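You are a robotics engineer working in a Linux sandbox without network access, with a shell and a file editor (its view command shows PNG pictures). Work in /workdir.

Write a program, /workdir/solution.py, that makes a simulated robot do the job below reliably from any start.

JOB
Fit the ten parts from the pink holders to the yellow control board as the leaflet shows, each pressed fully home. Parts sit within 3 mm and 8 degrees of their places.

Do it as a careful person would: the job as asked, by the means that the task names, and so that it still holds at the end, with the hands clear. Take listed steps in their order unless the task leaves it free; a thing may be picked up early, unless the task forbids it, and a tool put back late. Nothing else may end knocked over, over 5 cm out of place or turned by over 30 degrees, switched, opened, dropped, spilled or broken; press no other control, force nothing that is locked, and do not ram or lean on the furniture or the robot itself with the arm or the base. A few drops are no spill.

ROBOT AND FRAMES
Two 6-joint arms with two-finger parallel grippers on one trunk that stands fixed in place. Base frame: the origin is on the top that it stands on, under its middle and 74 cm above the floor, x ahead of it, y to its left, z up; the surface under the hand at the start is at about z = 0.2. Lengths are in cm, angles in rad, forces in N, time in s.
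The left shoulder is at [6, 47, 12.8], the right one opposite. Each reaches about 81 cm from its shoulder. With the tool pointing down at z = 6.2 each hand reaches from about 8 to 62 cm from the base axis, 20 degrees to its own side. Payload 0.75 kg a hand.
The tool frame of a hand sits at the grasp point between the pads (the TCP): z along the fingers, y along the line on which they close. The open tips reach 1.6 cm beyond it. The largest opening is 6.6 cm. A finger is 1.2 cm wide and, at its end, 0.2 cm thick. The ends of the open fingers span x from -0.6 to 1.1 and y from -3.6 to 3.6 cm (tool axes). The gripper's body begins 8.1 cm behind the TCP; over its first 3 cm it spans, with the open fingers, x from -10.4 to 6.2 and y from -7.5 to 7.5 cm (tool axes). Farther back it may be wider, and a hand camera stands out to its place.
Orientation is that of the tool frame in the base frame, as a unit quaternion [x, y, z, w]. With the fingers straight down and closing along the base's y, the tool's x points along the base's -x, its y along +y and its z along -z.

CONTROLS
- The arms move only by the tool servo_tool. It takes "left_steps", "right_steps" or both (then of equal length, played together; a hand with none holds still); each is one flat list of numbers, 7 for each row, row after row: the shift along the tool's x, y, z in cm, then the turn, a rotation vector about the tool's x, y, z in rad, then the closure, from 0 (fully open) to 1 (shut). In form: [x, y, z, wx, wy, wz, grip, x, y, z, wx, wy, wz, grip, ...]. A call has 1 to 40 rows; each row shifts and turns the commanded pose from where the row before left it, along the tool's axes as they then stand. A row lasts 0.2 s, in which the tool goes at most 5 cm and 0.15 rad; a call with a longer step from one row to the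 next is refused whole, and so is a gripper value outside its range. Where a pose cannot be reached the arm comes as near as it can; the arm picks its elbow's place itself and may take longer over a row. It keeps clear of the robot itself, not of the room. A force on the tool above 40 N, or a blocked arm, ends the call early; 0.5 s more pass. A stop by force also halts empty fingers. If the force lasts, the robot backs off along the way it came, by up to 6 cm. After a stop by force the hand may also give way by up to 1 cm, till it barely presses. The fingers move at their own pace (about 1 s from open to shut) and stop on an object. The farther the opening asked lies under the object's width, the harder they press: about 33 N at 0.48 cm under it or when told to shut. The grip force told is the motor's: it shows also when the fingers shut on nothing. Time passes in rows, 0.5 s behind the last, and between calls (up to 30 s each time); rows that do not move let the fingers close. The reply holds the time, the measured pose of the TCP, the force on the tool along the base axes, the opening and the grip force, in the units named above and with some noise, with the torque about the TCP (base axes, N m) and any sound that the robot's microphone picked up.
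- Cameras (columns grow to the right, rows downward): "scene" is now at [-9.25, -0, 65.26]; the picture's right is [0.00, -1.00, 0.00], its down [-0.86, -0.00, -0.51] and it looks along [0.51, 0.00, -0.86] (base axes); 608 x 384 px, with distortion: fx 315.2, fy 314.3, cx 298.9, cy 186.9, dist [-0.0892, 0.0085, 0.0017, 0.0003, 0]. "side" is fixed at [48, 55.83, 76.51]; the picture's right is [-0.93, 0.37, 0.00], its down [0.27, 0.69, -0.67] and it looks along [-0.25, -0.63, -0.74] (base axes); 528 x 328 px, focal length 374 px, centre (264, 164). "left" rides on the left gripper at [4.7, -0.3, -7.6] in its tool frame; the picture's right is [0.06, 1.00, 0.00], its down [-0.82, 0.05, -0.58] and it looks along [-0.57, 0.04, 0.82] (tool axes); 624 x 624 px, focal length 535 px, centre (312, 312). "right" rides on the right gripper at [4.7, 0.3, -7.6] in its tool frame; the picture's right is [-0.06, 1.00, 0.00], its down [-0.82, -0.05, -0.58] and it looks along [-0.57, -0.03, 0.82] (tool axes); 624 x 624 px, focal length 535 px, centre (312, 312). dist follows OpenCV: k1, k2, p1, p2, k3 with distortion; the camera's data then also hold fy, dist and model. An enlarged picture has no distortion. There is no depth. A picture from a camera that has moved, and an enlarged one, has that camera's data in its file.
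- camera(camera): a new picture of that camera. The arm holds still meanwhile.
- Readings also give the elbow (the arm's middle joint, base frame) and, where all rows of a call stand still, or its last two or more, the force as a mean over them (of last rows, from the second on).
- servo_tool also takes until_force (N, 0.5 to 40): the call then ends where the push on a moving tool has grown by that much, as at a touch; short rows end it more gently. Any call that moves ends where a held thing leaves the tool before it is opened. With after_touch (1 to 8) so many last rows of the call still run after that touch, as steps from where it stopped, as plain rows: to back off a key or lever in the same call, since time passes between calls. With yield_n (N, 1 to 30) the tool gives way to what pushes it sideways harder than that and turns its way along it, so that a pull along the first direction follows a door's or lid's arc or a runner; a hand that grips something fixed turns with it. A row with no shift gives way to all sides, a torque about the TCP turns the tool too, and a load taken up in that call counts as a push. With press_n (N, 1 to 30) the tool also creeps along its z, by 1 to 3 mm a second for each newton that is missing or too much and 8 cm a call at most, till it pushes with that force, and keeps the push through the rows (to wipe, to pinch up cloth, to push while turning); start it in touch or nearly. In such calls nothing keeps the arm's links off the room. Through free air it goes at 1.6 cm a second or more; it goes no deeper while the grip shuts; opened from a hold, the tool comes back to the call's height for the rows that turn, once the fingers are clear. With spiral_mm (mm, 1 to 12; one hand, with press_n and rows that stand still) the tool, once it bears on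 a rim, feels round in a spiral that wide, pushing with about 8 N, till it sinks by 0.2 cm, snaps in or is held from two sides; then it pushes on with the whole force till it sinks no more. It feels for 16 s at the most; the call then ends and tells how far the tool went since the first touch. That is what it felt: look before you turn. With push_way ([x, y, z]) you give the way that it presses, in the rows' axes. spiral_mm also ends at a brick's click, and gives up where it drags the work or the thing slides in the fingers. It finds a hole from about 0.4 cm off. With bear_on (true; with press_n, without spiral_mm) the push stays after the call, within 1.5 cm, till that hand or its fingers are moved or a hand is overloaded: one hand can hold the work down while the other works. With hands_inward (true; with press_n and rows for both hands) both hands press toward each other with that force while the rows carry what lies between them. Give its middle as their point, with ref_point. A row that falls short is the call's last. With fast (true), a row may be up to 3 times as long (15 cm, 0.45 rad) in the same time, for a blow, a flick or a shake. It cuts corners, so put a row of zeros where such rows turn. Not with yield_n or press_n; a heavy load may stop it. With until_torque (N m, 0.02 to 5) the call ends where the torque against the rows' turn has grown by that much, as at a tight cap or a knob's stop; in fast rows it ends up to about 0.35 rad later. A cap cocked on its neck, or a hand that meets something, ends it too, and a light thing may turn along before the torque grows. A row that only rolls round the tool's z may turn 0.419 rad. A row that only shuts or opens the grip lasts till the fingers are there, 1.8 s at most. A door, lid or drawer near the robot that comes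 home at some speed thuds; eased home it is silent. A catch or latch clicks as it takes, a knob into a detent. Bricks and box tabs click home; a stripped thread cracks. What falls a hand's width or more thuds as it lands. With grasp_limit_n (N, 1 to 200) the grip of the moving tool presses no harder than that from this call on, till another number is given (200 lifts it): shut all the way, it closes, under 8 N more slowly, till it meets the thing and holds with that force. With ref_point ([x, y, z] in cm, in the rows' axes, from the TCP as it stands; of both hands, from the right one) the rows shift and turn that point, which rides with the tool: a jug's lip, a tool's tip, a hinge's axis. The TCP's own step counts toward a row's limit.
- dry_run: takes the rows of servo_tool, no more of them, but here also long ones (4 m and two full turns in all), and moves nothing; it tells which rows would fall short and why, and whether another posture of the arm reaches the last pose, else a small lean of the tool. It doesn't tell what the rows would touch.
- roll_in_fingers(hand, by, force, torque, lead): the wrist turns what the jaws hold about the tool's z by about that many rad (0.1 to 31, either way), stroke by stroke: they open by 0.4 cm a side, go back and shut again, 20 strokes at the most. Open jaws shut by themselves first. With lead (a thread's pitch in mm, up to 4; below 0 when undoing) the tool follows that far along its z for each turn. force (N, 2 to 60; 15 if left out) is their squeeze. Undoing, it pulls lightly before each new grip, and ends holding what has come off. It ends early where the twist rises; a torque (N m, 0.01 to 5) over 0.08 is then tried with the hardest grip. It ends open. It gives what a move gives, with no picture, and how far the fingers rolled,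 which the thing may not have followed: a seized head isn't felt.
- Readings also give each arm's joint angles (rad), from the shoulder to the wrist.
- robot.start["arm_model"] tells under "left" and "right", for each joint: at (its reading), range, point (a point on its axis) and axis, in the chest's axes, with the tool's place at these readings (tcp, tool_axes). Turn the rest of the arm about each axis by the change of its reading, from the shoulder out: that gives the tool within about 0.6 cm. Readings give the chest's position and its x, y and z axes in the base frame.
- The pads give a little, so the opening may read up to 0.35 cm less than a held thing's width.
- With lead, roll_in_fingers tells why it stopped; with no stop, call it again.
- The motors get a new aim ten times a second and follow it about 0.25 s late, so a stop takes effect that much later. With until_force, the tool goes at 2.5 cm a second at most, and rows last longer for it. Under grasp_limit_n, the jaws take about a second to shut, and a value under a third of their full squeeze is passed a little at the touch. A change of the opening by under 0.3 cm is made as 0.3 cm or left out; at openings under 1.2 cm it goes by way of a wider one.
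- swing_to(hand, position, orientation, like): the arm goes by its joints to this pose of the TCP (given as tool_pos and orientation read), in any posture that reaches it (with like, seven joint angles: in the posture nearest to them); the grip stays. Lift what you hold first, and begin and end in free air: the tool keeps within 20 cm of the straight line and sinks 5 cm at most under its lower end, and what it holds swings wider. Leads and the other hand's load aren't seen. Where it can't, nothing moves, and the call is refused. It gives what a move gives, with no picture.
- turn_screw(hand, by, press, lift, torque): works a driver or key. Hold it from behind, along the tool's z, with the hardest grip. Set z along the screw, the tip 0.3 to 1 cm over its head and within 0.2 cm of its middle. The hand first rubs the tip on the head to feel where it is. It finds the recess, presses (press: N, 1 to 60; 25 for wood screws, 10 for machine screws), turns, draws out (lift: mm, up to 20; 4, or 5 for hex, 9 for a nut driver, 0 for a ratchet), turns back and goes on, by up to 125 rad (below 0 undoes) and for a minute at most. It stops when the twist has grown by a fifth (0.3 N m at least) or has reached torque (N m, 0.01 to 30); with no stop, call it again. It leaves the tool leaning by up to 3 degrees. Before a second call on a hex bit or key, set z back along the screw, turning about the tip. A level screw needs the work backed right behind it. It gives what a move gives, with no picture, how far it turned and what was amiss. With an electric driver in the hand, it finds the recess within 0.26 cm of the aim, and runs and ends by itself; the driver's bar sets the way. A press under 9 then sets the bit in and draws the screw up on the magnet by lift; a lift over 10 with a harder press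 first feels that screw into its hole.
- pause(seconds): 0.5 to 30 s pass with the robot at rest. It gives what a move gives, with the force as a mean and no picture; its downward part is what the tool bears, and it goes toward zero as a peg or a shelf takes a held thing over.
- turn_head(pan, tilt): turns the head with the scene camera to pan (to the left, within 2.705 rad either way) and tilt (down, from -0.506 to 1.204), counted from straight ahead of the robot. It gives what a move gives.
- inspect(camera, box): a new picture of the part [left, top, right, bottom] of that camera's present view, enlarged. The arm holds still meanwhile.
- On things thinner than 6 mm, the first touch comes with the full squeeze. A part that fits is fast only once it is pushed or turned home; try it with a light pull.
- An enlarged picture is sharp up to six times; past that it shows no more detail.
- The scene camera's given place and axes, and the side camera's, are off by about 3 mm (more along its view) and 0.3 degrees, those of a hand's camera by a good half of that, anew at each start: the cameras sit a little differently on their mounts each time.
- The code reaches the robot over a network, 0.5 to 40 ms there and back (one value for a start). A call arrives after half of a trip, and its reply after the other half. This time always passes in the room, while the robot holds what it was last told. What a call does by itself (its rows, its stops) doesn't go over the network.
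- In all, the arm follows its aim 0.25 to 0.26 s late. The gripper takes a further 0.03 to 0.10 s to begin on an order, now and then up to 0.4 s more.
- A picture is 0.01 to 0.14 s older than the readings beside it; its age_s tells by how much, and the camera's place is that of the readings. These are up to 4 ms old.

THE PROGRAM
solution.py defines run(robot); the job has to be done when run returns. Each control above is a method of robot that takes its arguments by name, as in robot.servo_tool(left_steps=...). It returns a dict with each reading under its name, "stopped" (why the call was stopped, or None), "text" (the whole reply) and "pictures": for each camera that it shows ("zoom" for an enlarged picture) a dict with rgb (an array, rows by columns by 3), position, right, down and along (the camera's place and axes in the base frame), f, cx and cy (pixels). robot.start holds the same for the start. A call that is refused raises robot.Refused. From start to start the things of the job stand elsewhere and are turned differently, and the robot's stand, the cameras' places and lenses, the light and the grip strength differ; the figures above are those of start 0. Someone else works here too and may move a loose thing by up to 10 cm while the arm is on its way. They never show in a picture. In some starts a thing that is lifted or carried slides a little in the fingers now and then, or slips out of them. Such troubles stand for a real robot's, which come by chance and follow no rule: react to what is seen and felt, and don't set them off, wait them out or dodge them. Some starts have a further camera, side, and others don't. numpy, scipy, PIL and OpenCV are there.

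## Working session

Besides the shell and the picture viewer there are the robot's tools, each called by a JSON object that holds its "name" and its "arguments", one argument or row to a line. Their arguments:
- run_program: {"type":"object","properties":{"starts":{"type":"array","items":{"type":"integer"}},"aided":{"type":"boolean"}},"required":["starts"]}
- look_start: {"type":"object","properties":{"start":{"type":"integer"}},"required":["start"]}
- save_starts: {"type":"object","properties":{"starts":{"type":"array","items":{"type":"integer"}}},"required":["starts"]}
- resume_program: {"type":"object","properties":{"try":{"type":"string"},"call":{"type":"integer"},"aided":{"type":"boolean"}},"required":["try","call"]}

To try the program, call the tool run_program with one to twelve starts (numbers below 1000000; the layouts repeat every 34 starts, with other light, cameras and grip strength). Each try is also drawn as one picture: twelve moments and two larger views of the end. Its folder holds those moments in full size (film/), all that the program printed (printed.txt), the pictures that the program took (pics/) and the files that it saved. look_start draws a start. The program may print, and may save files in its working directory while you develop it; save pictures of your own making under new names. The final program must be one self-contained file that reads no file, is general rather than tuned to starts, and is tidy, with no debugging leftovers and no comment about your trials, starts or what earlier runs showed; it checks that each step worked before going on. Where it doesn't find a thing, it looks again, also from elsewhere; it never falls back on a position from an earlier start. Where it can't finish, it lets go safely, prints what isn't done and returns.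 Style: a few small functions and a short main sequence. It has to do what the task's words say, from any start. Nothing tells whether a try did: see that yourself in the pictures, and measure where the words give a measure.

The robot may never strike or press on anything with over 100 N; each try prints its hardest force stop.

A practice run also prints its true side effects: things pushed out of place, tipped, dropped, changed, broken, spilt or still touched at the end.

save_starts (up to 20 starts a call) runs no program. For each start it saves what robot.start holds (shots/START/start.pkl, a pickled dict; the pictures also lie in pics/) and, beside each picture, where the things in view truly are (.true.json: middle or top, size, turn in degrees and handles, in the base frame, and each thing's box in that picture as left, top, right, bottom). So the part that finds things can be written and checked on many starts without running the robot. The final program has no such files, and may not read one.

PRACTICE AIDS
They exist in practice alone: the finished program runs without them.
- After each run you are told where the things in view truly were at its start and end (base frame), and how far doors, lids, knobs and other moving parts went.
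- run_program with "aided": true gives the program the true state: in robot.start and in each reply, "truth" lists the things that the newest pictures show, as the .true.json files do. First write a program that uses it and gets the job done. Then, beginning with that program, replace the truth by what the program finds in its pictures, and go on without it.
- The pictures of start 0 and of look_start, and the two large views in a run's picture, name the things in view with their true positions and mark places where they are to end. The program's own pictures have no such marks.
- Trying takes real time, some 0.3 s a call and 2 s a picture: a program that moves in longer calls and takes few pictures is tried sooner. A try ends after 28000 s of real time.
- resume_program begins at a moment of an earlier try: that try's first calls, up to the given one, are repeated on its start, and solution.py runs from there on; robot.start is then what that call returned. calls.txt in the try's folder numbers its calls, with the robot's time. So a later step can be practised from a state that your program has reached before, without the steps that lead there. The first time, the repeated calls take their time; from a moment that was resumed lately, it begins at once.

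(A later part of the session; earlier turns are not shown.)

```bash
cd /workdir; cat src/0*.py src/10*.py src/20*.py src/30*.py
```

```text
import sys; sys.path.insert(0,"/workdir/dev") #DBG
"""Fits ten loose parts to the control board.

Parts and board are known as simple solids whose edges are fitted to the pictures. A part that lies
on its side is stood upright by passing it from one hand to the other. It is then steered into its
socket by the hand camera, pressed home with the fingertips and checked. Lengths are in cm.
"""
import collections
import functools
import itertools

import cv2
import numpy as np
from numpy.linalg import inv, norm
from scipy.optimize import least_squares
from scipy.spatial import ConvexHull
from scipy.spatial.transform import Rotation

import dbg #DBG
PI = np.pi


class Setback(Exception):
    """A step did not work out; it may be tried afresh."""


# ---------------------------------------------------------------- geometry

def unit(v):
    return v / (norm(v, axis=-1, keepdims=True) + 1e-12)


def rot(x=0.0, y=0.0, z=0.0):
    """The rotation matrix of a rotation vector."""
    return cv2.Rodrigues(np.array([x, y, z], float))[0]


def rotvec(R):
    return Rotation.from_matrix(R[:3, :3]).as_rotvec()


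def frame(R=np.eye(3), p=(0, 0, 0)):
    T = np.eye(4)
    T[:3, :3], T[:3, 3] = R, p
    return T


def shift(x=0.0, y=0.0, z=0.0):
    return frame(p=(x, y, z))


def turn(x=0.0, y=0.0, z=0.0):
    return frame(rot(x, y, z))


def apply(T, points):
    return np.asarray(points) @ T[:3, :3].T + T[:3, 3]


def between(A, B, share):
    return frame(A[:3, :3] @ rot(*share * rotvec(inv(A) @ B)), A[:3, 3] + share * (B - A)[:3, 3])


def difference(A, B):
    """Shift and turn that lead from pose B to pose A, along the world's axes."""
    return np.r_[(A - B)[:3, 3], rotvec(A[:3, :3] @ B[:3, :3].T)]


def raising(direction):
    """The smallest rotation that makes a direction point up."""
    n = unit(np.array(direction, float))
    axis = unit(np.cross(n, [0, 0, 1])) if abs(n[2]) < 0.99999 else np.array([1.0, 0, 0])
    return rot(*axis * np.arccos(np.clip(n[2], -1, 1)))


# ---------------------------------------------------------------- kinematics

UPPER_ARM, FOREARM, HAND = 30.594, 30.0, 20.0
SHOULDERS = {"left": np.array([6, 47, 12.8]), "right": np.array([6, -47, 12.8])}
JOINT_LOW = np.array([-2.9, -1.5, 0.3, -2.2, 0.3, -2.96])
JOINT_HIGH = np.array([2.9, 1.33, 2.8, 2.2, 2.1, 2.96])
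WALL = -53.3
DOWN = np.diag([-1.0, 1, -1])


def chain(side, q):
    """Elbow, wrist and tool pose at the joint angles q."""
    upper = rot(z=q[0]) @ rot(y=q[1])
    fore = upper @ rot(y=q[2])
    tool = fore @ rot(z=q[3]) @ rot(y=q[4]) @ rot(z=q[5])
    elbow = SHOULDERS[side] + UPPER_ARM * upper[:, 2]
    wrist = elbow + FOREARM * fore[:, 2]
    return elbow, wrist, frame(tool, wrist + HAND * tool[:, 2])


def forward(side, q):
    return chain(side, q)[2]


def backward(side, T):
    """The joint angles for a tool pose; a pose out of reach gives a straight elbow."""
    wrist = T[:3, 3] - HAND * T[:3, 2] - SHOULDERS[side]
    d = np.clip(norm(wrist), 1, UPPER_ARM + FOREARM - 1e-6)
    azimuth = np.arctan2(wrist[1], wrist[0])
    lift = np.arccos(wrist[2] / norm(wrist)) - np.arccos((UPPER_ARM**2 + d * d - FOREARM**2) / (2 * UPPER_ARM * d))
    bend = np.arccos((d * d - UPPER_ARM**2 - FOREARM**2) / (2 * UPPER_ARM * FOREARM))
    W = (rot(z=azimuth) @ rot(y=lift + bend)).T @ T[:3, :3]
    return np.array([azimuth, lift, bend, np.arctan2(W[1, 2], W[0, 2]), np.arccos(np.clip(W[2, 2], -1, 1)),
                     np.arctan2(W[2, 1], -W[2, 0])])


def jacobian(side, q, point):
    """How a point of the tool shifts and turns with each joint."""
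    here = forward(side, q) @ shift(*point)
    return np.array([difference(forward(side, q + 1e-4 * step) @ shift(*point), here) for step in np.eye(6)]).T / 1e-4


def leeway(side, q):
    """How far the nearest joint is from the end of its useful range, or the right elbow from the wall beside it."""
    elbow = SHOULDERS[side][1] + (UPPER_ARM * np.sin(q[1]) - 6) * np.sin(q[0])
    return min((q - JOINT_LOW).min(), (JOINT_HIGH - q).min(), (elbow - WALL) / 10)


# ---------------------------------------------------------------- solids

PAINT = dict(yellow=(180, 155, 22), black=(52, 50, 48), hole=(15, 15, 15), rim=(150, 150, 140), mint=(62, 150, 95),
             grey=(135, 135, 130), white=(210, 205, 185), green=(45, 140, 50), red=(175, 35, 30),
             orange=(215, 105, 25), blue=(35, 70, 155), brass=(135, 95, 25), steel=(160, 155, 140),
             plate=(80, 80, 75), deepmint=(30, 85, 50), deepgrey=(75, 75, 70), pcb=(28, 66, 33),
             bar=(42, 100, 54), gold=(150, 115, 60), digit=(120, 28, 24), screw=(110, 100, 85), case=(38, 38, 36),
             pink=(195, 150, 145))


def block(paint, x, y, dx, dy, z0, z1, fillet=0.0):
    corners = itertools.product((x - dx / 2, x + dx / 2), (y - dy / 2, y + dy / 2), (z0, z1))
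    return paint, np.array(list(corners), float), fillet


def mark(paint, x, y, dx, dy, z):
    return block(paint, x, y, dx, dy, z - 0.01, z + 0.003)


def post(paint, x, y, diameter, z0, z1, fillet=0.0, sides=20):
    angles = np.arange(sides) * 2 * PI / sides
    ring = np.c_[np.cos(angles), np.sin(angles)] * diameter / 2 + [x, y]
    return paint, np.array([[*point, z] for point in ring for z in (z0, z1)]), fillet


def placed(solids, T):
    return [(paint, apply(T, corners), fillet) for paint, corners, fillet in solids]


def facets(corners, step):
    """The planes of a convex solid, and samples of its edges with direction and both face normals."""
    hull = ConvexHull(corners)
    normals, samples = hull.equations[:, :3], []
    for i, neighbours in enumerate(hull.neighbors):
        for j in neighbours[(neighbours > i) & (normals[neighbours] @ normals[i] < 0.999)]:
            a, b = corners[np.intersect1d(hull.simplices[i], hull.simplices[j])]
            count = max(1, int(norm(b - a) / step))
            along = (np.arange(count)[:, None] + 0.5) / count
            rest = np.r_[(b - a) / count, normals[i], normals[j]]
            samples.append(np.c_[a + along * (b - a), np.tile(rest, (count, 1))])
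    return np.unique(hull.equations.round(5) + 0.0, axis=0), np.vstack(samples)


class Shape:
    """A union of painted convex solids."""

    def __init__(self, solids, step=0.12):
        planes, samples = zip(*(facets(corners, step) for _, corners, _ in solids))
        self.solids = solids
        self.paint = np.array([PAINT[paint] for paint, _, _ in solids], float)
        self.corners = np.vstack([corners for _, corners, _ in solids])
        self.planes = np.vstack(planes).astype("f4")
        self.first = np.cumsum([0] + [len(p) for p in planes[:-1]])
        self.points, self.steps, self.normal1, self.normal2 = np.hsplit(np.vstack(samples), 4)
        self.owner = np.repeat(np.arange(len(solids)), [len(s) for s in samples])
        self.fillet = np.array([fillet for _, _, fillet in solids])[self.owner, None]
        self.outline = np.vstack([self.corners, self.points])

    def distance(self, points):
        """A lower bound of each point's distance; negative inside."""
        heights = self.planes[:, :3] @ points.T.astype("f4") + self.planes[:, 3:]
        return np.min([part.max(0) for part in np.split(heights, self.first[1:])], axis=0)

    def cast(self, eye, rays):
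        """For each ray the distance to the first solid, its index (-1 for none) and the plane hit."""
        slope = self.planes[:, :3] @ rays.T.astype("f4") + np.float32(1e-9)
        reach = -(self.planes[:, :3] @ eye + self.planes[:, 3]).astype("f4")[:, None] / slope
        inward, outward = np.where(slope < 0, reach, np.float32(0)), np.where(slope > 0, reach, np.float32(1e9))
        enter = np.array([part.max(0) for part in np.split(inward, self.first[1:])])
        enter[enter >= [part.min(0) for part in np.split(outward, self.first[1:])]] = 1e9
        depth = enter.min(0)
        return depth, np.where(depth < 1e9, enter.argmin(0), -1), (inward == depth).argmax(0)

    def edges(self, eye, wanted=True):
        """The edge samples seen from the eye: point, step along the edge, side vector, paint on both sides."""
        front1, front2 = [((eye - self.points) * n).sum(1) > 0 for n in (self.normal1, self.normal2)]
        sharp = (self.normal1 * self.normal2).sum(1) < 0.75
        i = np.flatnonzero(((front1 ^ front2) | (front1 & sharp)) & wanted)
        sight = self.points[i] - eye
        side = unit(np.cross(self.steps[i], sight))
        (depth1, hit1, face1), (depth2, hit2, face2) = [self.cast(eye, unit(sight + e * side)) for e in (-0.015, 0.015)]
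        paint1, paint2 = [np.where(hit[:, None] < 0, np.nan, self.paint[hit]) for hit in (hit1, hit2)]
        flush = (paint1 == paint2).all(1) & ((self.planes[face1, :3] * self.planes[face2, :3]).sum(1) > 0.9)
        own1, own2, far = hit1 == self.owner[i], hit2 == self.owner[i], norm(sight, axis=1) - 0.15
        seen = (own1 | own2) & ~flush & (own1 | (depth1 > far)) & (own2 | (depth2 > far))
        middle = unit(self.normal1[i] + self.normal2[i])
        out = np.where((front1 & front2)[i, None], middle, side * np.sign((side * middle).sum(1))[:, None])
        rounded = self.points[i] + self.fillet[i] * (out - middle / (middle * self.normal1[i]).sum(1)[:, None])
        return rounded[seen], self.steps[i][seen], side[seen], paint1[seen], paint2[seen]


def clearance(shape, T, other):
    """The gap between a shape at the pose T and another in its own frame."""
    near = other.outline[norm(other.outline - T[:3, 3], axis=1) < 30]
    gap = other.distance(apply(T, shape.outline)).min()
    return min(gap, shape.distance(apply(inv(T), near)).min()) if len(near) else gap


# ---------------------------------------------------------------- the board, the parts and the hand

MAT, BOARD_HEIGHT, OPENING, TIP = 0.2, 2.56, 6.6, 1.6


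def slot(x, y, dx, dy, z):
    return [block("rim", x, y, dx + 0.19, dy + 0.19, z - 0.01, z + 0.001), mark("hole", x, y, dx, dy, z)]


def board_solids():
    """The board as it looks, with its origin in the middle of its top."""
    solids = [block("yellow", 0, 0, 13.6, 22, -0.16, 0)]
    for y in (7.8, 2.2):
        solids += [block("black", 4, y, 3, 3, 0, 1.3, 0.02)] + slot(4.8, y, 0.11, 0.64, 1.3)
        solids += slot(4, y + 0.8, 0.64, 0.11, 1.3) + slot(4, y - 0.8, 0.64, 0.11, 1.3) + slot(3.3, y, 0.64, 0.11, 1.3)
    for y, colour in ((7.8, "green"), (2.2, "red"), (-3.4, "orange")):
        solids += [block("black", -0.4, y, 1.1, 3.2, 0, 1.4, 0.02), mark(colour, -1.45, y - 1.2, 0.44, 0.94, 0)]
        solids += slot(-0.4, y + 0.82, 0.11, 0.82, 1.4) + slot(-0.4, y - 0.82, 0.11, 0.82, 1.4)
    for y, width, colour in ((7.6, 3.35, "mint"), (2.2, 2.6, "grey")):
        solids += [block(colour, -4.6, y, 1.8, width, 0, 1, 0.02), mark("deep" + colour, -4.75, y, 0.57, width - 0.6, 1),
                   mark("deep" + colour, -4.08, y + width / 2 - 0.55, 0.2, 0.32, 1)]
    solids += [block("white", -4.6, -4, 1.6, 4.6, 0, 1, 0.02), mark("grey", -4.6, -3.3, 0.64, 2.18, 1),
               mark("grey", -4.3, -5.7, 0.48, 0.48, 1), block("white", 4.2, -5.8, 0.9, 4.6, 0, 1.1, 0.02),
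               mark("grey", 4.2, -5.1, 0.34, 2.48, 1.1), mark("grey", 4.2, -7.15, 0.34, 1.18, 1.1)]
    return solids


BOARD = Shape(board_solids(), 0.2)
BOARD_BULK = [s for s in board_solids() if np.ptp(s[1][:, 2]) > 0.1] + [
    block("plate", 0, 0, 15.6, 24, MAT - BOARD_HEIGHT, MAT + 0.4 - BOARD_HEIGHT),
    block("steel", -0.8, -8.8, 1.3, 1.3, 0, 0.7), block("steel", -0.8, -8.8, 0.6, 0.6, 0, 2.2),
    block("black", 5.7, 5, 0.8, 0.8, 0, 1.2), block("black", 3.6, -1.3, 2, 0.8, 0, 1.2),
    *(block("brass", x, y, 0.6, 0.6, -2, 0.2) for x in (-6.2, 6.2) for y in (-10.4, 10.4))]
ROBOT_BULK = [post("case", 0, 0, 11, 0, 9, sides=8), post("case", -2, 0, 7, 0, 22, sides=8),
              *(post("case", 5, y, 19, 0, 14, sides=8) for y in (-47, 47))]


HOLDER = Shape([block("pink", 0, 0, 15.2, 10.8, 0.3, 1.8, 0.1), block("case", 0, 0, 15.6, 11.2, 0, 0.3)], 0.3)


def finger(gap, sign, margin=0.0):
    sections = ((TIP + margin, -0.35, 0.85, 0, 0.2), (-4.4, -2.2, 2.7, 0.3, 2.8), (-8, -2.2, 2.7, 0.5, 2.9))
    return "case", np.array([[x, sign * (gap / 2 + y), z] for z, x0, x1, y0, y1 in sections
                             for x in (x0 - margin, x1 + margin) for y in (y0 - margin, y1 + margin)]), 0.0


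@functools.lru_cache(None)
def hand_shape(gap):
    body = [block("case", 0, 0, 6, 15, -11, -8.1), block("case", 4.6, 0, 3.2, 1.8, -11, -7.7),
            block("case", -7.3, 0, 8.8, 4.6, -13.4, -8.4), block("case", 0, 0, 7, 7, -23, -11)]
    return Shape([finger(gap, 1), finger(gap, -1)] + body, 0.5)


class Part:
    """A part in the frame of its seat: the origin under the middle of its body, z up."""

    def __init__(self, name, solids, seat, rests, twins=(), spins=1, sunk=0.0, bore=0.0):
        """rests: the directions that may point up when it lies loose; twins: other poses that look nearly alike;
        spins: in how many ways it fits; sunk: its depth in a holder; bore: how far it slides onto a shaft."""
        self.name, self.seat, self.rests, self.sunk = name, shift(*seat), rests, sunk
        self.shape, self.twins = Shape(solids), [np.eye(4), *twins]
        self.spins, self.round = [turn(z=2 * PI * k / spins) for k in range(spins)], spins > 2
        low, high = self.shape.corners.min(0), self.shape.corners.max(0)
        self.body, self.middle = np.array([*(high - low)[:2], high[2]]), (low + high) / 2
        self.stroke, self.tip = bore or -low[2], np.array([0, 0, low[2]])
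        self.bulk = [solid for solid in solids if np.ptp(solid[1], axis=0).min() > 0.05]


FLAT = [(1, 0, 0), (-1, 0, 0)]
ANY_SIDE = FLAT + [(0, 1, 0), (0, -1, 0), (0, 0, 1), (0, 0, -1)]


def fuse(colour, y):
    solids = [block(colour, 0, 0, 0.8, 2.86, 0, 2.1, 0.1), block(colour, 0, 0, 0.87, 2.9, 1.84, 2.14, 0.07),
              *(block("steel", 0, side, 0.09, 0.81, -1.25, 0) for side in (-0.82, 0.82))]
    return Part(f"{colour} fuse", solids, (-0.4, y, 1.4), [(1, 0, 0), (0, 1, 0), (0, 0, -1)], spins=2)


def relay(name, y):
    solids = [block("blue", 0, 0, 2.6, 2.6, 0, 2.5, 0.17), block("brass", 0.8, 0, 0.09, 0.62, -1.1, 0),
              *(block("brass", *place, 0.62, 0.09, -1.1, 0) for place in ((0, 0.8), (0, -0.8), (-0.7, 0))),
              mark("white", -0.9, 0, 0.4, 2.2, 2.5)]
    return Part(f"relay {name}", solids, (4, y, 1.3), ANY_SIDE, [turn(z=k * PI / 2) for k in (1, 2, 3)])


def card():
    solids = [block("bar", 0, 0, 0.58, 5, 2.5, 3.3, 0.09), block("pcb", 0, 0, 0.15, 5, 0, 2.6),
              block("pcb", 0, 0.7, 0.15, 2.26, -0.8, 0), block("pcb", 0, -1.35, 0.15, 0.96, -0.8, 0),
              block("gold", -0.07, 0.8, 0.02, 1.4, 0.5, 1.9), block("case", -0.13, 0.8, 0.12, 0.96, 0.72, 1.68),
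              *(block("gold", -0.07, y, 0.02, 0.2, z, z + 0.34) for y in (-1.7, -1.2, -0.7) for z in (0.51, 1.43))]
    return Part("controller card", solids, (4.2, -5.8, 1.1), FLAT + [(0, 0, 1)], [turn(z=PI)], sunk=0.8)


def plug(name, colour, poles, y):
    width = 0.75 * poles
    solids = [block(colour, 0, 0, 1.4, width, 0, 1.64, 0.08), block(colour, -0.15, 0, 0.54, width - 0.3, -0.8, 0, 0.02),
              block(colour, 0.52, width / 2 - 0.39, 0.17, 0.3, -0.8, 0, 0.02),
              *(post("screw", 0, 0.75 * (i + 0.5) - width / 2, 0.5, 1.63, 1.67, sides=8) for i in range(poles))]
    return Part(f"{name} plug", solids, (-4.6, y, 1), ANY_SIDE, [turn(z=PI)])


def display():
    solids = [block("case", 0, 0, 2.2, 4.6, 0, 1.3, 0.04), mark("digit", 0, 0, 1.88, 4.26, 1.3),
              block("case", 0, 0.7, 0.42, 2, -0.8, 0), block("case", 0.31, -1.7, 0.28, 0.28, -0.8, 0),
              *(mark("white", -0.67, y, 0.17, 0.17, 1.303) for y in (0.7, -0.61, -1.92))]
    return Part("display", solids, (-4.6, -4, 1), ANY_SIDE + [(0.64, 0, 0.77), (-0.64, 0, 0.77)], [turn(z=PI)])


def knob():
    body = np.vstack([post("case", 0, 0, 2.01, 0, 1.41)[1], post("case", 0, 0, 1.72, 1, 1.6)[1]])
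    solids = [("case", body, 0.0), post("hole", 0, 0, 0.65, -0.003, 0.01, sides=10)]
    rests = [(1, 0, 0), (0, 0, 1), (0, 0, -1)]
    return Part("knob", solids, (-0.8, -8.8, 1.05), rests, [shift(z=1.6) @ turn(x=PI)], spins=12, bore=1.1)


def parts_in_order():
    return [fuse("green", 7.8), fuse("red", 2.2), fuse("orange", -3.4), relay("K1", 7.8), relay("K2", 2.2), card(),
            plug("green", "mint", 4, 7.6), plug("grey", "grey", 3, 2.2), display(), knob()]

cat: 'src/0*.py': No such file or directory
```

```bash
cd /workdir; cat src/40*.py src/50*.py
```

```text
# ---------------------------------------------------------------- fitting shapes to pictures

def camera_pose(picture):
    axes = Rotation.from_matrix(np.array([picture["right"], picture["down"], picture["along"]]).T)
    return frame(axes.as_matrix(), picture["position"])


def grid(xs, ys):
    return np.dstack(np.meshgrid(xs, ys))


class View:
    """An undistorted picture, the camera's pose, and the (shape, pose) pairs that may hide things in it."""

    def __init__(self, picture, pose, gain=1.0, blockers=()):
        self.image = cv2.GaussianBlur(picture["rgb"] * np.float32(gain), (0, 0), 0.7)
        self.f, self.centre = picture["f"], np.array([picture["cx"], picture["cy"]]) - 0.5
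        self.size = np.array(self.image.shape[1::-1])
        self.pose, self.eye, self.blockers = pose, pose[:3, 3], list(blockers)

    def pixels(self, points):
        local = (points - self.eye) @ self.pose[:3, :3]
        return local[..., :2] / np.maximum(local[..., 2:], 0.1) * self.f + self.centre

    def rays(self, pixels):
        flat = (pixels - self.centre) / self.f
        return unit(np.concatenate([flat, np.ones_like(flat[..., :1])], -1)) @ self.pose[:3, :3].T

    def colours(self, pixels, blur=0.0):
        image = cv2.GaussianBlur(self.image, (0, 0), blur) if blur > 0.6 else self.image
        return cv2.remap(image, pixels.astype("f4"), None, cv2.INTER_LINEAR, borderMode=cv2.BORDER_REPLICATE)

    def cast(self, shape, T, rays):
        return shape.cast(apply(inv(T), self.eye), rays @ T[:3, :3])

    def inside(self, pixels):
        return ((pixels > 2) & (pixels < self.size - 3)).all(-1)

    def shows(self, points):
        seen = self.inside(self.pixels(points))
        for shape, T in self.blockers:
            sight = points[seen] - self.eye
            seen[seen] = self.cast(shape, T, unit(sight))[0] > norm(sight, axis=1) - 0.1
        return seen

    def scale(self, point):
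        """Pixels per cm at a point."""
        return self.f / max(1.0, (point - self.eye) @ self.pose[:3, 2])


def likeness(colours, paint):
    """From 0 to 1: how well colours agree with a paint in hue and, loosely, in brightness."""
    hue = ((unit(colours + 25) - unit(paint + 25)) ** 2).sum(-1)
    light = np.abs(np.log((colours.sum(-1) + 40) / (paint.sum(-1) + 40)) + 0.1)
    return np.exp(-hue / 0.13**2 / 2 - (np.maximum(light - 0.35, 0) / 0.3) ** 2 / 2)


def visible_edges(shape, T, view):
    points, steps, sides, paint1, paint2 = shape.edges(apply(inv(T), view.eye), view.inside(view.pixels(apply(T, shape.points))))
    seen = view.shows(apply(T, points))
    return points[seen], steps[seen], sides[seen], paint1[seen], paint2[seen]


def match(edges, T, view, reach):
    """For each edge sample the best picture edge across it: its pixel, the normal, a weight, the sample's length."""
    points, steps, sides, paint1, paint2 = edges
    pixels = view.pixels(apply(T, points))
    along = view.pixels(apply(T, points + steps)) - pixels
    normals = unit(along[:, ::-1] * [1, -1])
    normals *= np.sign(((view.pixels(apply(T, points + 0.01 * sides)) - pixels) * normals).sum(1))[:, None]
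    offsets = np.arange(-reach - 3, reach + 4.0)
    profile = view.colours(pixels[:, None] + offsets[:, None] * normals[:, None])
    slope = (profile[:, 4:-2] - profile[:, 2:-4]) / 2
    open1, open2 = np.isnan(paint1[:, :1]), np.isnan(paint2[:, :1])
    paint1, paint2 = np.where(open1, paint2, paint1)[:, None], np.where(open2, paint1, paint2)[:, None]
    like1, like2 = likeness(profile[:, 1:-5], paint1), likeness(profile[:, 5:-1], paint2)
    agree = np.where(open1, 1 - 0.7 * like1, 0.15 + 0.85 * like1) * np.where(open2, 1 - 0.7 * like2, 0.15 + 0.85 * like2)
    strength = np.where((paint1 != paint2).any(2), np.maximum((slope * unit(paint2 - paint1)).sum(2), 0), norm(slope, axis=2))
    peak = (strength[:, 1:-1] > strength[:, :-2]) & (strength[:, 1:-1] >= strength[:, 2:])
    score = peak * (strength / (strength + 4) * agree)[:, 1:-1] * np.exp(-(offsets[4:-4] / reach) ** 2)
    rows, best = np.arange(len(points)), score.argmax(1)
    a, b, c = strength[rows, best], strength[rows, best + 1], strength[rows, best + 2]
    offset = offsets[best + 4] + np.clip((a - c) / (2 * (a - 2 * b + c) - 1e-6), -0.5, 0.5)
    return pixels + offset[:, None] * normals, normals, score[rows, best], norm(along, axis=1)


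def fit(shape, T, view, spread, reaches=(8, 5, 3, 3), prior=None, axes=np.eye(3)):
    """Moves a shape till its edges lie on the picture's.

    spread says how far it may stray from the prior pose, along and about the given axes."""
    prior, axes = T if prior is None else prior, np.kron(np.eye(2), axes)
    stiffness = axes * 8 / np.array(spread) ** 2 @ axes.T
    for reach in reaches:
        edges = visible_edges(shape, T, view)
        if len(edges[0]) < 10:
            break
        targets, normals, weights, _ = match(edges, T, view, reach)
        for _ in range(3):
            points = apply(T, edges[0])
            local = (points - view.eye) @ view.pose[:3, :3]
            error = ((targets - view.pixels(points)) * normals).sum(1)
            pull = np.c_[normals, -(normals * local[:, :2]).sum(1) / local[:, 2]] * view.f / local[:, 2:] @ view.pose[:3, :3].T
            J = np.c_[pull, np.cross(points - T[:3, 3], pull)]
            weighted = J.T * weights / (1 + (error / (reach / 3)) ** 2)
            step = np.linalg.solve(weighted @ J + stiffness, weighted @ error + stiffness @ difference(prior, T))
            T = frame(rot(*step[3:]) @ T[:3, :3], T[:3, 3] + step[:3])
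    return T


def agreement(shape, T, view):
    """The length of edge that the picture bears out and the length in view, in cm."""
    edges = visible_edges(shape, T, view)
    if len(edges[0]) < 10:
        return 0.0, 1e-6
    targets, normals, weights, lengths = match(edges, T, view, 4)
    scale = view.scale(T[:3, 3])
    error = ((targets - view.pixels(apply(T, edges[0]))) * normals).sum(1) / max(1, scale / 35)
    return lengths @ (weights * np.exp(-error**2 / 2)) / scale, lengths.sum() / scale


class Patch:
    """Maps of the edge directions and paints around a place in a view, for trying many poses quickly."""
    SCALE = 16

    def __init__(self, part, view, place, radius):
        self.part, self.view, self.radius = part, view, radius
        self.zoom = self.SCALE / view.scale(place)
        half = int((radius + 3.6) * self.SCALE)
        self.width, self.origin = 2 * half + 1, view.pixels(place) - half / self.zoom
        pixels = grid(np.arange(self.width), np.arange(self.width)) / self.zoom + self.origin
        image = view.colours(pixels, 0.4 / self.zoom)
        coarse = view.rays(pixels[::3, ::3]).reshape(-1, 3) * (norm(place - view.eye) - 0.4) + view.eye
        seen = view.shows(coarse).reshape(pixels[::3, ::3].shape[:2]).astype("f4")
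        seen = cv2.resize(seen, image.shape[:2])
        light = np.log(image + 20)
        gx, gy = cv2.Sobel(light, -1, 1, 0) / 8, cv2.Sobel(light, -1, 0, 1) / 8
        xx, yy, xy = (gx * gx).mean(2), (gy * gy).mean(2), (gx * gy).mean(2)
        angle, strength = np.arctan2(2 * xy, xx - yy) / 2, (xx + yy) / (xx + yy + 0.022**2)
        edges = np.array([cv2.GaussianBlur(cv2.dilate(strength * np.cos(angle - k * PI / 8) ** 8, np.ones((3, 3))), (0, 0), 0.8)
                          for k in range(8)])
        self.edges = (edges - 0.5 * edges.mean(0) - 0.25) * seen
        self.paints = np.array([(2 * likeness(image, paint) * novelty(image, self.SCALE) - 1) * seen
                                for paint in part.shape.paint], "f4")

    def cells(self, points):
        return (self.view.pixels(points) - self.origin) * self.zoom

    def score(self, T, shifts=np.zeros((1, 2), int)):
        shape, stride = self.part.shape, [1, self.width]
        points, steps = shape.edges(apply(inv(T), self.view.eye))[:2]
        cells = self.cells(apply(T, points))
        along = self.cells(apply(T, points + steps)) - cells
        bins = np.round(np.arctan2(along[:, 1], along[:, 0]) / PI * 8 + 4).astype(int) % 8
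        low, high = cells.min(0).astype(int), cells.max(0)
        area = grid(np.arange(low[0], high[0], 3), np.arange(low[1], high[1], 3)).reshape(-1, 2).astype(int)
        hit = self.view.cast(shape, T, self.view.rays(area / self.zoom + self.origin))[1]
        edge = self.edges.take((bins * self.width**2 + cells.round().astype(int) @ stride)[:, None] + shifts @ stride, mode="clip")
        paint = self.paints.take((hit * self.width**2 + area @ stride)[hit >= 0, None] + shifts @ stride, mode="clip")
        return norm(along, axis=1) @ edge / self.SCALE + paint.sum(0) * (3 / self.SCALE) ** 2

    def slide(self, T, normal):
        """The best place for the part within the plane with this normal, and its score."""
        steps = np.arange(-self.radius * self.SCALE, self.radius * self.SCALE + 1, 2 if self.radius > 0.7 else 1).astype(int)
        shifts = grid(steps, steps).reshape(-1, 2)
        scores = self.score(T, shifts)
        ray = self.view.rays(self.view.pixels(T[:3, 3]) + shifts[scores.argmax()] / self.zoom)
        return scores.max(), frame(T[:3, :3], self.view.eye + ray * ((T[:3, 3] - self.view.eye) @ normal) / (ray @ normal))

    def evidence(self, T):
        found, length = agreement(self.part.shape, T, self.view)
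        return 1.5 * (found - 0.15 * length) + 0.5 * self.score(T)[0]


def novelty(image, scale):
    """From 0 to 1: how much each pixel stands out from the background around it."""
    small = cv2.resize(np.clip(image, 0, 255).astype("u1"), None, fx=4 / scale, fy=4 / scale, interpolation=cv2.INTER_AREA)
    background = cv2.resize(cv2.medianBlur(small, 29), image.shape[1::-1]).astype("f4")
    return 1 - np.exp(-(np.log((image + 20) / (background + 20)) ** 2).mean(2) / 0.08**2)


RESTING = (0.6, 0.6, 0.25, 0.3, 0.3, 0.4)


def resting(part, R, place, floor):
    lowest = (part.shape.corners @ R.T)[:, 2].min() + part.sunk * (R[2, 2] > 0.9)
    return frame(R, [*(place - R @ part.middle)[:2], floor - lowest])


def search(part, view, place, floor, radius):
    """The poses in which the part may lie about a place, each with its evidence, best first."""
    patch, found = Patch(part, view, place, radius), []
    for up in part.rests:
        yaws = [0.0] if part.round and up[2] else np.arange(30) * PI / 15
        ring = [patch.slide(resting(part, rot(z=yaw) @ raising(up), place, floor), np.array([0, 0, 1])) for yaw in yaws]
        found += [ring[i] for i in range(len(ring)) if ring[i][0] >= max(ring[i - 1][0], ring[(i + 1) % len(ring)][0])]
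    poses = [fit(part.shape, T, view, RESTING) for _, T in sorted(found, key=lambda entry: -entry[0])[:10]]
    return sorted(((patch.evidence(T), T) for T in poses), key=lambda entry: -entry[0])


def follow(part, T, view, spread, axes=np.eye(3)):
    """Finds a part again near a pose; returns the new pose and the evidence for each of its twins."""
    patch = Patch(part, view, apply(T, part.middle), max(0.4, 2 * spread[0]))
    T = fit(part.shape, patch.slide(T, view.pose[:3, 2])[1], view, spread, prior=T, axes=axes)
    return T, np.array([patch.evidence(fit(part.shape, T @ twin, view, spread, (3,), axes=axes)) for twin in part.twins])


def fit_board(view, T, slack):
    """The board's pose in a view that may be aimed wrongly by `slack` pixels, and the share of its edges found."""
    if slack > 12:
        pixels = grid(*(np.arange(-slack, size + slack, 6) for size in view.size))
        rays = view.rays(pixels.reshape(-1, 2))
        expected = (view.cast(BOARD, T, rays)[1] == 0).reshape(pixels.shape[:2]).astype("f4") * 2 - 1
        seen = view.shows(view.eye + 12 * rays).reshape(expected.shape)
        yellow = (likeness(view.colours(pixels), BOARD.paint[0]) * 2 - 1) * seen
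        margin = slack // 6
        scores = cv2.matchTemplate(expected, yellow[margin:-margin, margin:-margin].astype("f4"), cv2.TM_CCORR)
        across, down = (margin - np.array(cv2.minMaxLoc(scores)[3])) * 6 / view.f
        T = view.pose @ turn(-down, across) @ inv(view.pose) @ T
    spread = np.array([1, 1, 1, 0.05, 0.05, 0.05]) * min(1, slack / 40)
    T = fit(BOARD, T, view, spread, (20, 14, 9, 5, 3, 3) if slack > 12 else (12, 7, 4, 3))
    found, length = agreement(BOARD, T, view)
    return T, found / length


def white_balance(view, T):
    """The gains that give the tops of the white sockets their nominal colour."""
    points = apply(T, [[x, y, z] for x, middle, z in ((-5.2, -4, 1), (-3.95, -4, 1), (3.88, -5.8, 1.1), (4.52, -5.8, 1.1))
                       for y in middle + np.arange(-2, 2.1, 0.25)])
    points = points[view.shows(points)]
    return PAINT["white"] / np.median(view.colours(view.pixels(points)[None])[0], axis=0) if len(points) > 10 else np.ones(3)


# ---------------------------------------------------------------- one arm

SLACK = np.array([3, 9, 4, 2.5, 1.5, 5]) * 1e-3
STILL = np.array([0.5, 0.6, 1, 2, 2, 4]) * 1e-3
STIFFNESS = np.array([80, 80, 80, 20, 17, 10]) * 100.0
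PARKED = {"left": frame(DOWN, (24, 36, 20)), "right": frame(DOWN, (30, -36, 20))}


class Arm:
    """Works in true poses: it makes up for the joints' zero errors, their sag and their friction."""

    def __init__(self, cell, side):
        self.cell, self.side = cell, side
        self.offset, self.base, self.bias = np.zeros(6), np.zeros(3), np.array([0, -0.009, 0, 0, 0, 0])
        self.aim = self.joints()
        self.given_mount = self.mount = inv(self.pose()) @ camera_pose(cell.robot.start["pictures"][side])
        self.grip, self.gain, self.held = 0.0, np.ones(3), None

    @property
    def other(self):
        return self.cell.arms["left" if self.side == "right" else "right"]

    @property
    def gap(self):
        return self.cell.reply[self.side + "_finger_gap"]

    @property
    def hand(self):
        return hand_shape(round(self.gap, 1))

    def joints(self):
        reply = self.cell.reply
        R = Rotation.from_quat(reply[self.side + "_orientation"]).as_matrix()
        return backward(self.side, frame(R, reply[self.side + "_tool_pos"])) + self.offset

    def pose(self, q=None):
        return shift(*self.base) @ forward(self.side, self.joints() if q is None else q)

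    def solve(self, T):
        return backward(self.side, shift(*-self.base) @ T)

    def leeway(self, T):
        return leeway(self.side, self.solve(T) - self.offset)

    def play(self, aims, rest=1, **options):
        """Sends the joints through these aims."""
        rows = []
        for aim in aims:
            for count in itertools.count(1):
                poses = [forward(self.side, self.aim + (aim - self.aim) * k / count) for k in range(count + 1)]
                steps = [inv(a) @ b for a, b in zip(poses, poses[1:])]
                if all(norm(step[:3, 3]) < 3.5 and np.trace(step) > 2 + 2 * np.cos(0.14) for step in steps):
                    break
            rows += [[*step[:3, 3], *rotvec(step), self.grip] for step in steps]
            self.aim = aim
        rows += [[0] * 6 + [self.grip]] * rest
        for first in range(0, len(rows), 40):
            numbers = [float(number) for row in rows[first:first + 40] for number in row]
            self.cell.reply = self.cell.robot.servo_tool(**{self.side + "_steps": numbers}, **options)
            dbg.moved(self) #DBG
            if self.cell.reply["stopped"]:
                self.aim = self.joints() - self.offset
                return False
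        return True

    def open(self, gap):
        self.grip = float(np.clip(1 - gap / OPENING, 0, 1))
        self.play([])

    def glide(self, goal, pace=1.0, learn=True):
        """Goes straight to a pose, `pace` cm a row. Learns from where it comes to rest, unless it touches."""
        start, target = self.pose(), self.solve(goal)
        way, change = difference(goal, start), target - self.joints()
        count = int(max(norm(way[:3]) / pace, norm(way[3:]) / 0.1)) + 1
        moving, lead = np.abs(change) > STILL, self.bias + SLACK * np.sign(change) - self.offset
        done = self.play([np.where(moving, self.solve(between(start, goal, (k + 1) / count)) + lead, self.aim)
                          for k in range(count)])
        if done and learn:
            self.bias = self.bias + 0.5 * moving * np.clip(target - self.joints(), -0.015, 0.015)
        return done

    def settle(self, goal, tolerance, pace=1.0):
        """Glides to a pose and corrects what is left, a few times at most."""
        for _ in range(6):
            if not self.glide(goal, pace):
                raise Setback(f"the {self.side} arm met something")
            if norm(difference(goal, self.pose())[:3]) < tolerance:
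                break

    def nudge(self, step, point):
        """Shifts a point of the tool a little. Sideways it steers by the wrist, whose joints stick the least."""
        J = jacobian(self.side, self.joints(), point)
        change = np.linalg.solve(J, [0, 0, step[2], 0, 0, 0])
        change[3:5] += np.linalg.solve(J[:2, 3:5], step[:2])
        self.play([self.aim + change])

    def push(self, force, point, rows=4):
        """Sets the joints' springs so that a point of the tool presses straight down with this force."""
        q = self.joints()
        goal = q - self.offset + self.bias - force * jacobian(self.side, q, point)[2] / STIFFNESS
        return self.play(np.linspace(self.aim, goal, rows + 1)[1:])

    def room(self, T, hand):
        """The least gap between the hand at this pose and the table, the things on it and the other hand."""
        gaps = [apply(T, hand.corners)[:, 2].min() - MAT, clearance(hand, T, self.cell.world)]
        relative = inv(self.other.pose()) @ T
        return min(gaps + [clearance(hand, relative, self.other.hand)] * bool(norm(relative[:3, 3]) < 40))

    def travel(self, goal):
        """Goes by the joints to a pose in free air, by a detour where the direct way is not clear."""
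        start, margin = self.pose(), 3.0 if self.held else 1.5
        needed = min(margin, self.room(start, self.hand) - 0.3, self.room(goal, self.hand) - 0.3)
        high = [shift(z=max(2, 14 - T[2, 3])) @ T for T in (start, goal)]
        middle = frame(DOWN, (24, SHOULDERS[self.side][1] / 3, 18))
        best = None
        for stops in ([], high[:1], high[1:], high, [middle], [high[0], middle, high[1]]):
            path = [self.joints()] + [self.solve(T) for T in stops + [goal]]
            samples = np.vstack([np.linspace(a, b, 3 + int(np.abs(b - a) @ [20, 20, 15, 8, 8, 4]))[1:]
                                 for a, b in zip(path, path[1:])])
            if min(leeway(self.side, q - self.offset) for q in samples) < min(-0.05, leeway(self.side, self.aim) - 0.02):
                continue
            room = min(self.room(self.pose(q), self.hand) for q in samples)
            best = (room, path) if best is None or room > best[0] else best
            if room >= needed:
                break
        if best is None or best[0] < min(needed, 0.5):
            raise Setback(f"no clear way for the {self.side} arm")
        if not self.play([q - self.offset + self.bias for q in best[1][1:]], rest=2):
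            raise Setback(f"the {self.side} arm met something")

    def park(self):
        if norm(difference(self.pose(), PARKED[self.side])[:3]) > 4:
            self.travel(PARKED[self.side])

    def view(self, target=None, zoom=1.0):
        """A picture of the hand camera, enlarged about a point."""
        robot, picture = self.cell.robot, self.cell.robot.start["pictures"][self.side]
        if zoom > 1:
            local = apply(inv(self.pose() @ self.mount), target)
            reply = robot.inspect(camera=self.side, box=zoom_box(picture, local, zoom))
        else:
            reply = robot.camera(camera=self.side)
        picture = next(iter(reply["pictures"].values()))
        q = backward(self.side, camera_pose(picture) @ inv(self.given_mount)) + self.offset
        blockers = [(self.hand, self.pose(q)), (self.other.hand, self.other.pose())]
        view = View(picture, self.pose(q) @ self.mount, self.gain, blockers)
        view.joints, view.tool = q, self.pose(q)
        dbg.shot(view, picture, reply, self) #DBG
        return view

    def viewpoint(self, target, heading, slant, distance):
        """The tool pose from which the hand camera looks at a point, with this heading and slant from the vertical."""
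        R = rot(z=heading) @ DOWN @ rot(y=0.61 - slant)
        return frame(R, target - R @ (self.mount[:3, 3] + distance * self.mount[:3, 2]))

    def look(self, target, heading, slant=0.6, distance=17.0, points=None):
        """Brings the camera as near to the wanted viewpoint as it can get while it sees the points well."""
        options = []
        for swing, tilt, back in itertools.product(np.arange(-8, 8) * PI / 8, (0.1, 0.35, 0.6, 0.85), (0, 5)):
            T = self.viewpoint(target, heading + swing, tilt, distance + back)
            if self.leeway(T) > 0.03:
                options.append((abs(swing) + 1.5 * abs(tilt - slant) + 0.15 * back, T))
        best = (np.inf, None)
        for cost, T in sorted(options, key=lambda option: option[0]):
            if cost < best[0] and self.room(T, self.hand) > 1.8:
                if points is not None:
                    eye = (T @ self.mount)[:3, 3]
                    cost += 8 * np.mean(self.cell.world.cast(eye, unit(points - eye))[0] < norm(points - eye, axis=1) - 0.3)
                best = (cost, T) if cost < best[0] else best
        if best[1] is None:
            raise Setback(f"the {self.side} hand cannot look there")
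        self.travel(best[1])

    def calibrate(self):
        """Finds the joints' zero errors from views of the board."""
        board, sign, sights, gains = self.cell.board, np.sign(SHOULDERS[self.side][1]), [], []
        for heading, slant, distance, y in ((0, 0.6, 26, 0), (-1.5, 0.8, 22, -2), (-1.2, 0.35, 20, 4), (-2.8, 0.6, 19, 3),
                                            (1.5, 0.6, 19, 3), (0.2, 0.85, 18, 5), (0, 0.45, 17, -3)):
            self.look(apply(board, [0, sign * y, 0]), sign * heading, slant, distance)
            view = self.view()
            T, share = fit_board(view, board, 96 if len(sights) < 3 else 48)
            dbg.draw("calibrate", view, [(BOARD, T)], share, difference(T, board)) #DBG
            if share > 0.25:
                gains.append(white_balance(view, T) * self.gain)
                self.gain = np.median(gains, axis=0)
                sights.append((view.joints - self.offset, board @ inv(T) @ view.pose))
                self.adjust(sights)
        if len(sights) < 4:
            raise Setback(f"the {self.side} camera did not make out the board")

    def adjust(self, sights):
        """Fits the zero errors, the base and the camera mount to pairs of joint readings and true camera poses."""
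        def misfit(values):
            self.offset, self.base = values[:6], values[6:9]
            self.mount = self.given_mount @ frame(rot(*values[12:]), values[9:12])
            errors = [difference(self.pose(q + self.offset) @ self.mount @ shift(z=12), seen @ shift(z=12)) for q, seen in sights]
            return np.r_[np.ravel(errors / np.repeat([0.1, 0.004], 3)), values / np.repeat([0.05, 0.05, 0.25, 0.15, 0.003], 3)]
        residue = misfit(least_squares(misfit, np.zeros(15), loss="soft_l1", f_scale=2, x_scale="jac").x)
        dbg.say("adjust", self.offset * 1e3, self.base, difference(self.mount, self.given_mount)[:3], np.abs(residue[:-15]).reshape(-1, 6).max(0)) #DBG


def zoom_box(picture, local, zoom):
    """The box of a camera's picture that is enlarged about a point, given in the camera's axes."""
    flat, size = local[:2] / local[2], np.array(picture["rgb"].shape[1::-1])
    k1, k2 = picture.get("dist", (0, 0))[:2]
    pixel = flat * (1 + k1 * (flat @ flat) + k2 * (flat @ flat) ** 2) * picture["f"] + [picture["cx"], picture["cy"]]
    corner = np.clip(pixel - size / zoom / 2, 0, size - size / zoom)
    return [int(value) for value in (*corner, *(corner + size / zoom))]
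```

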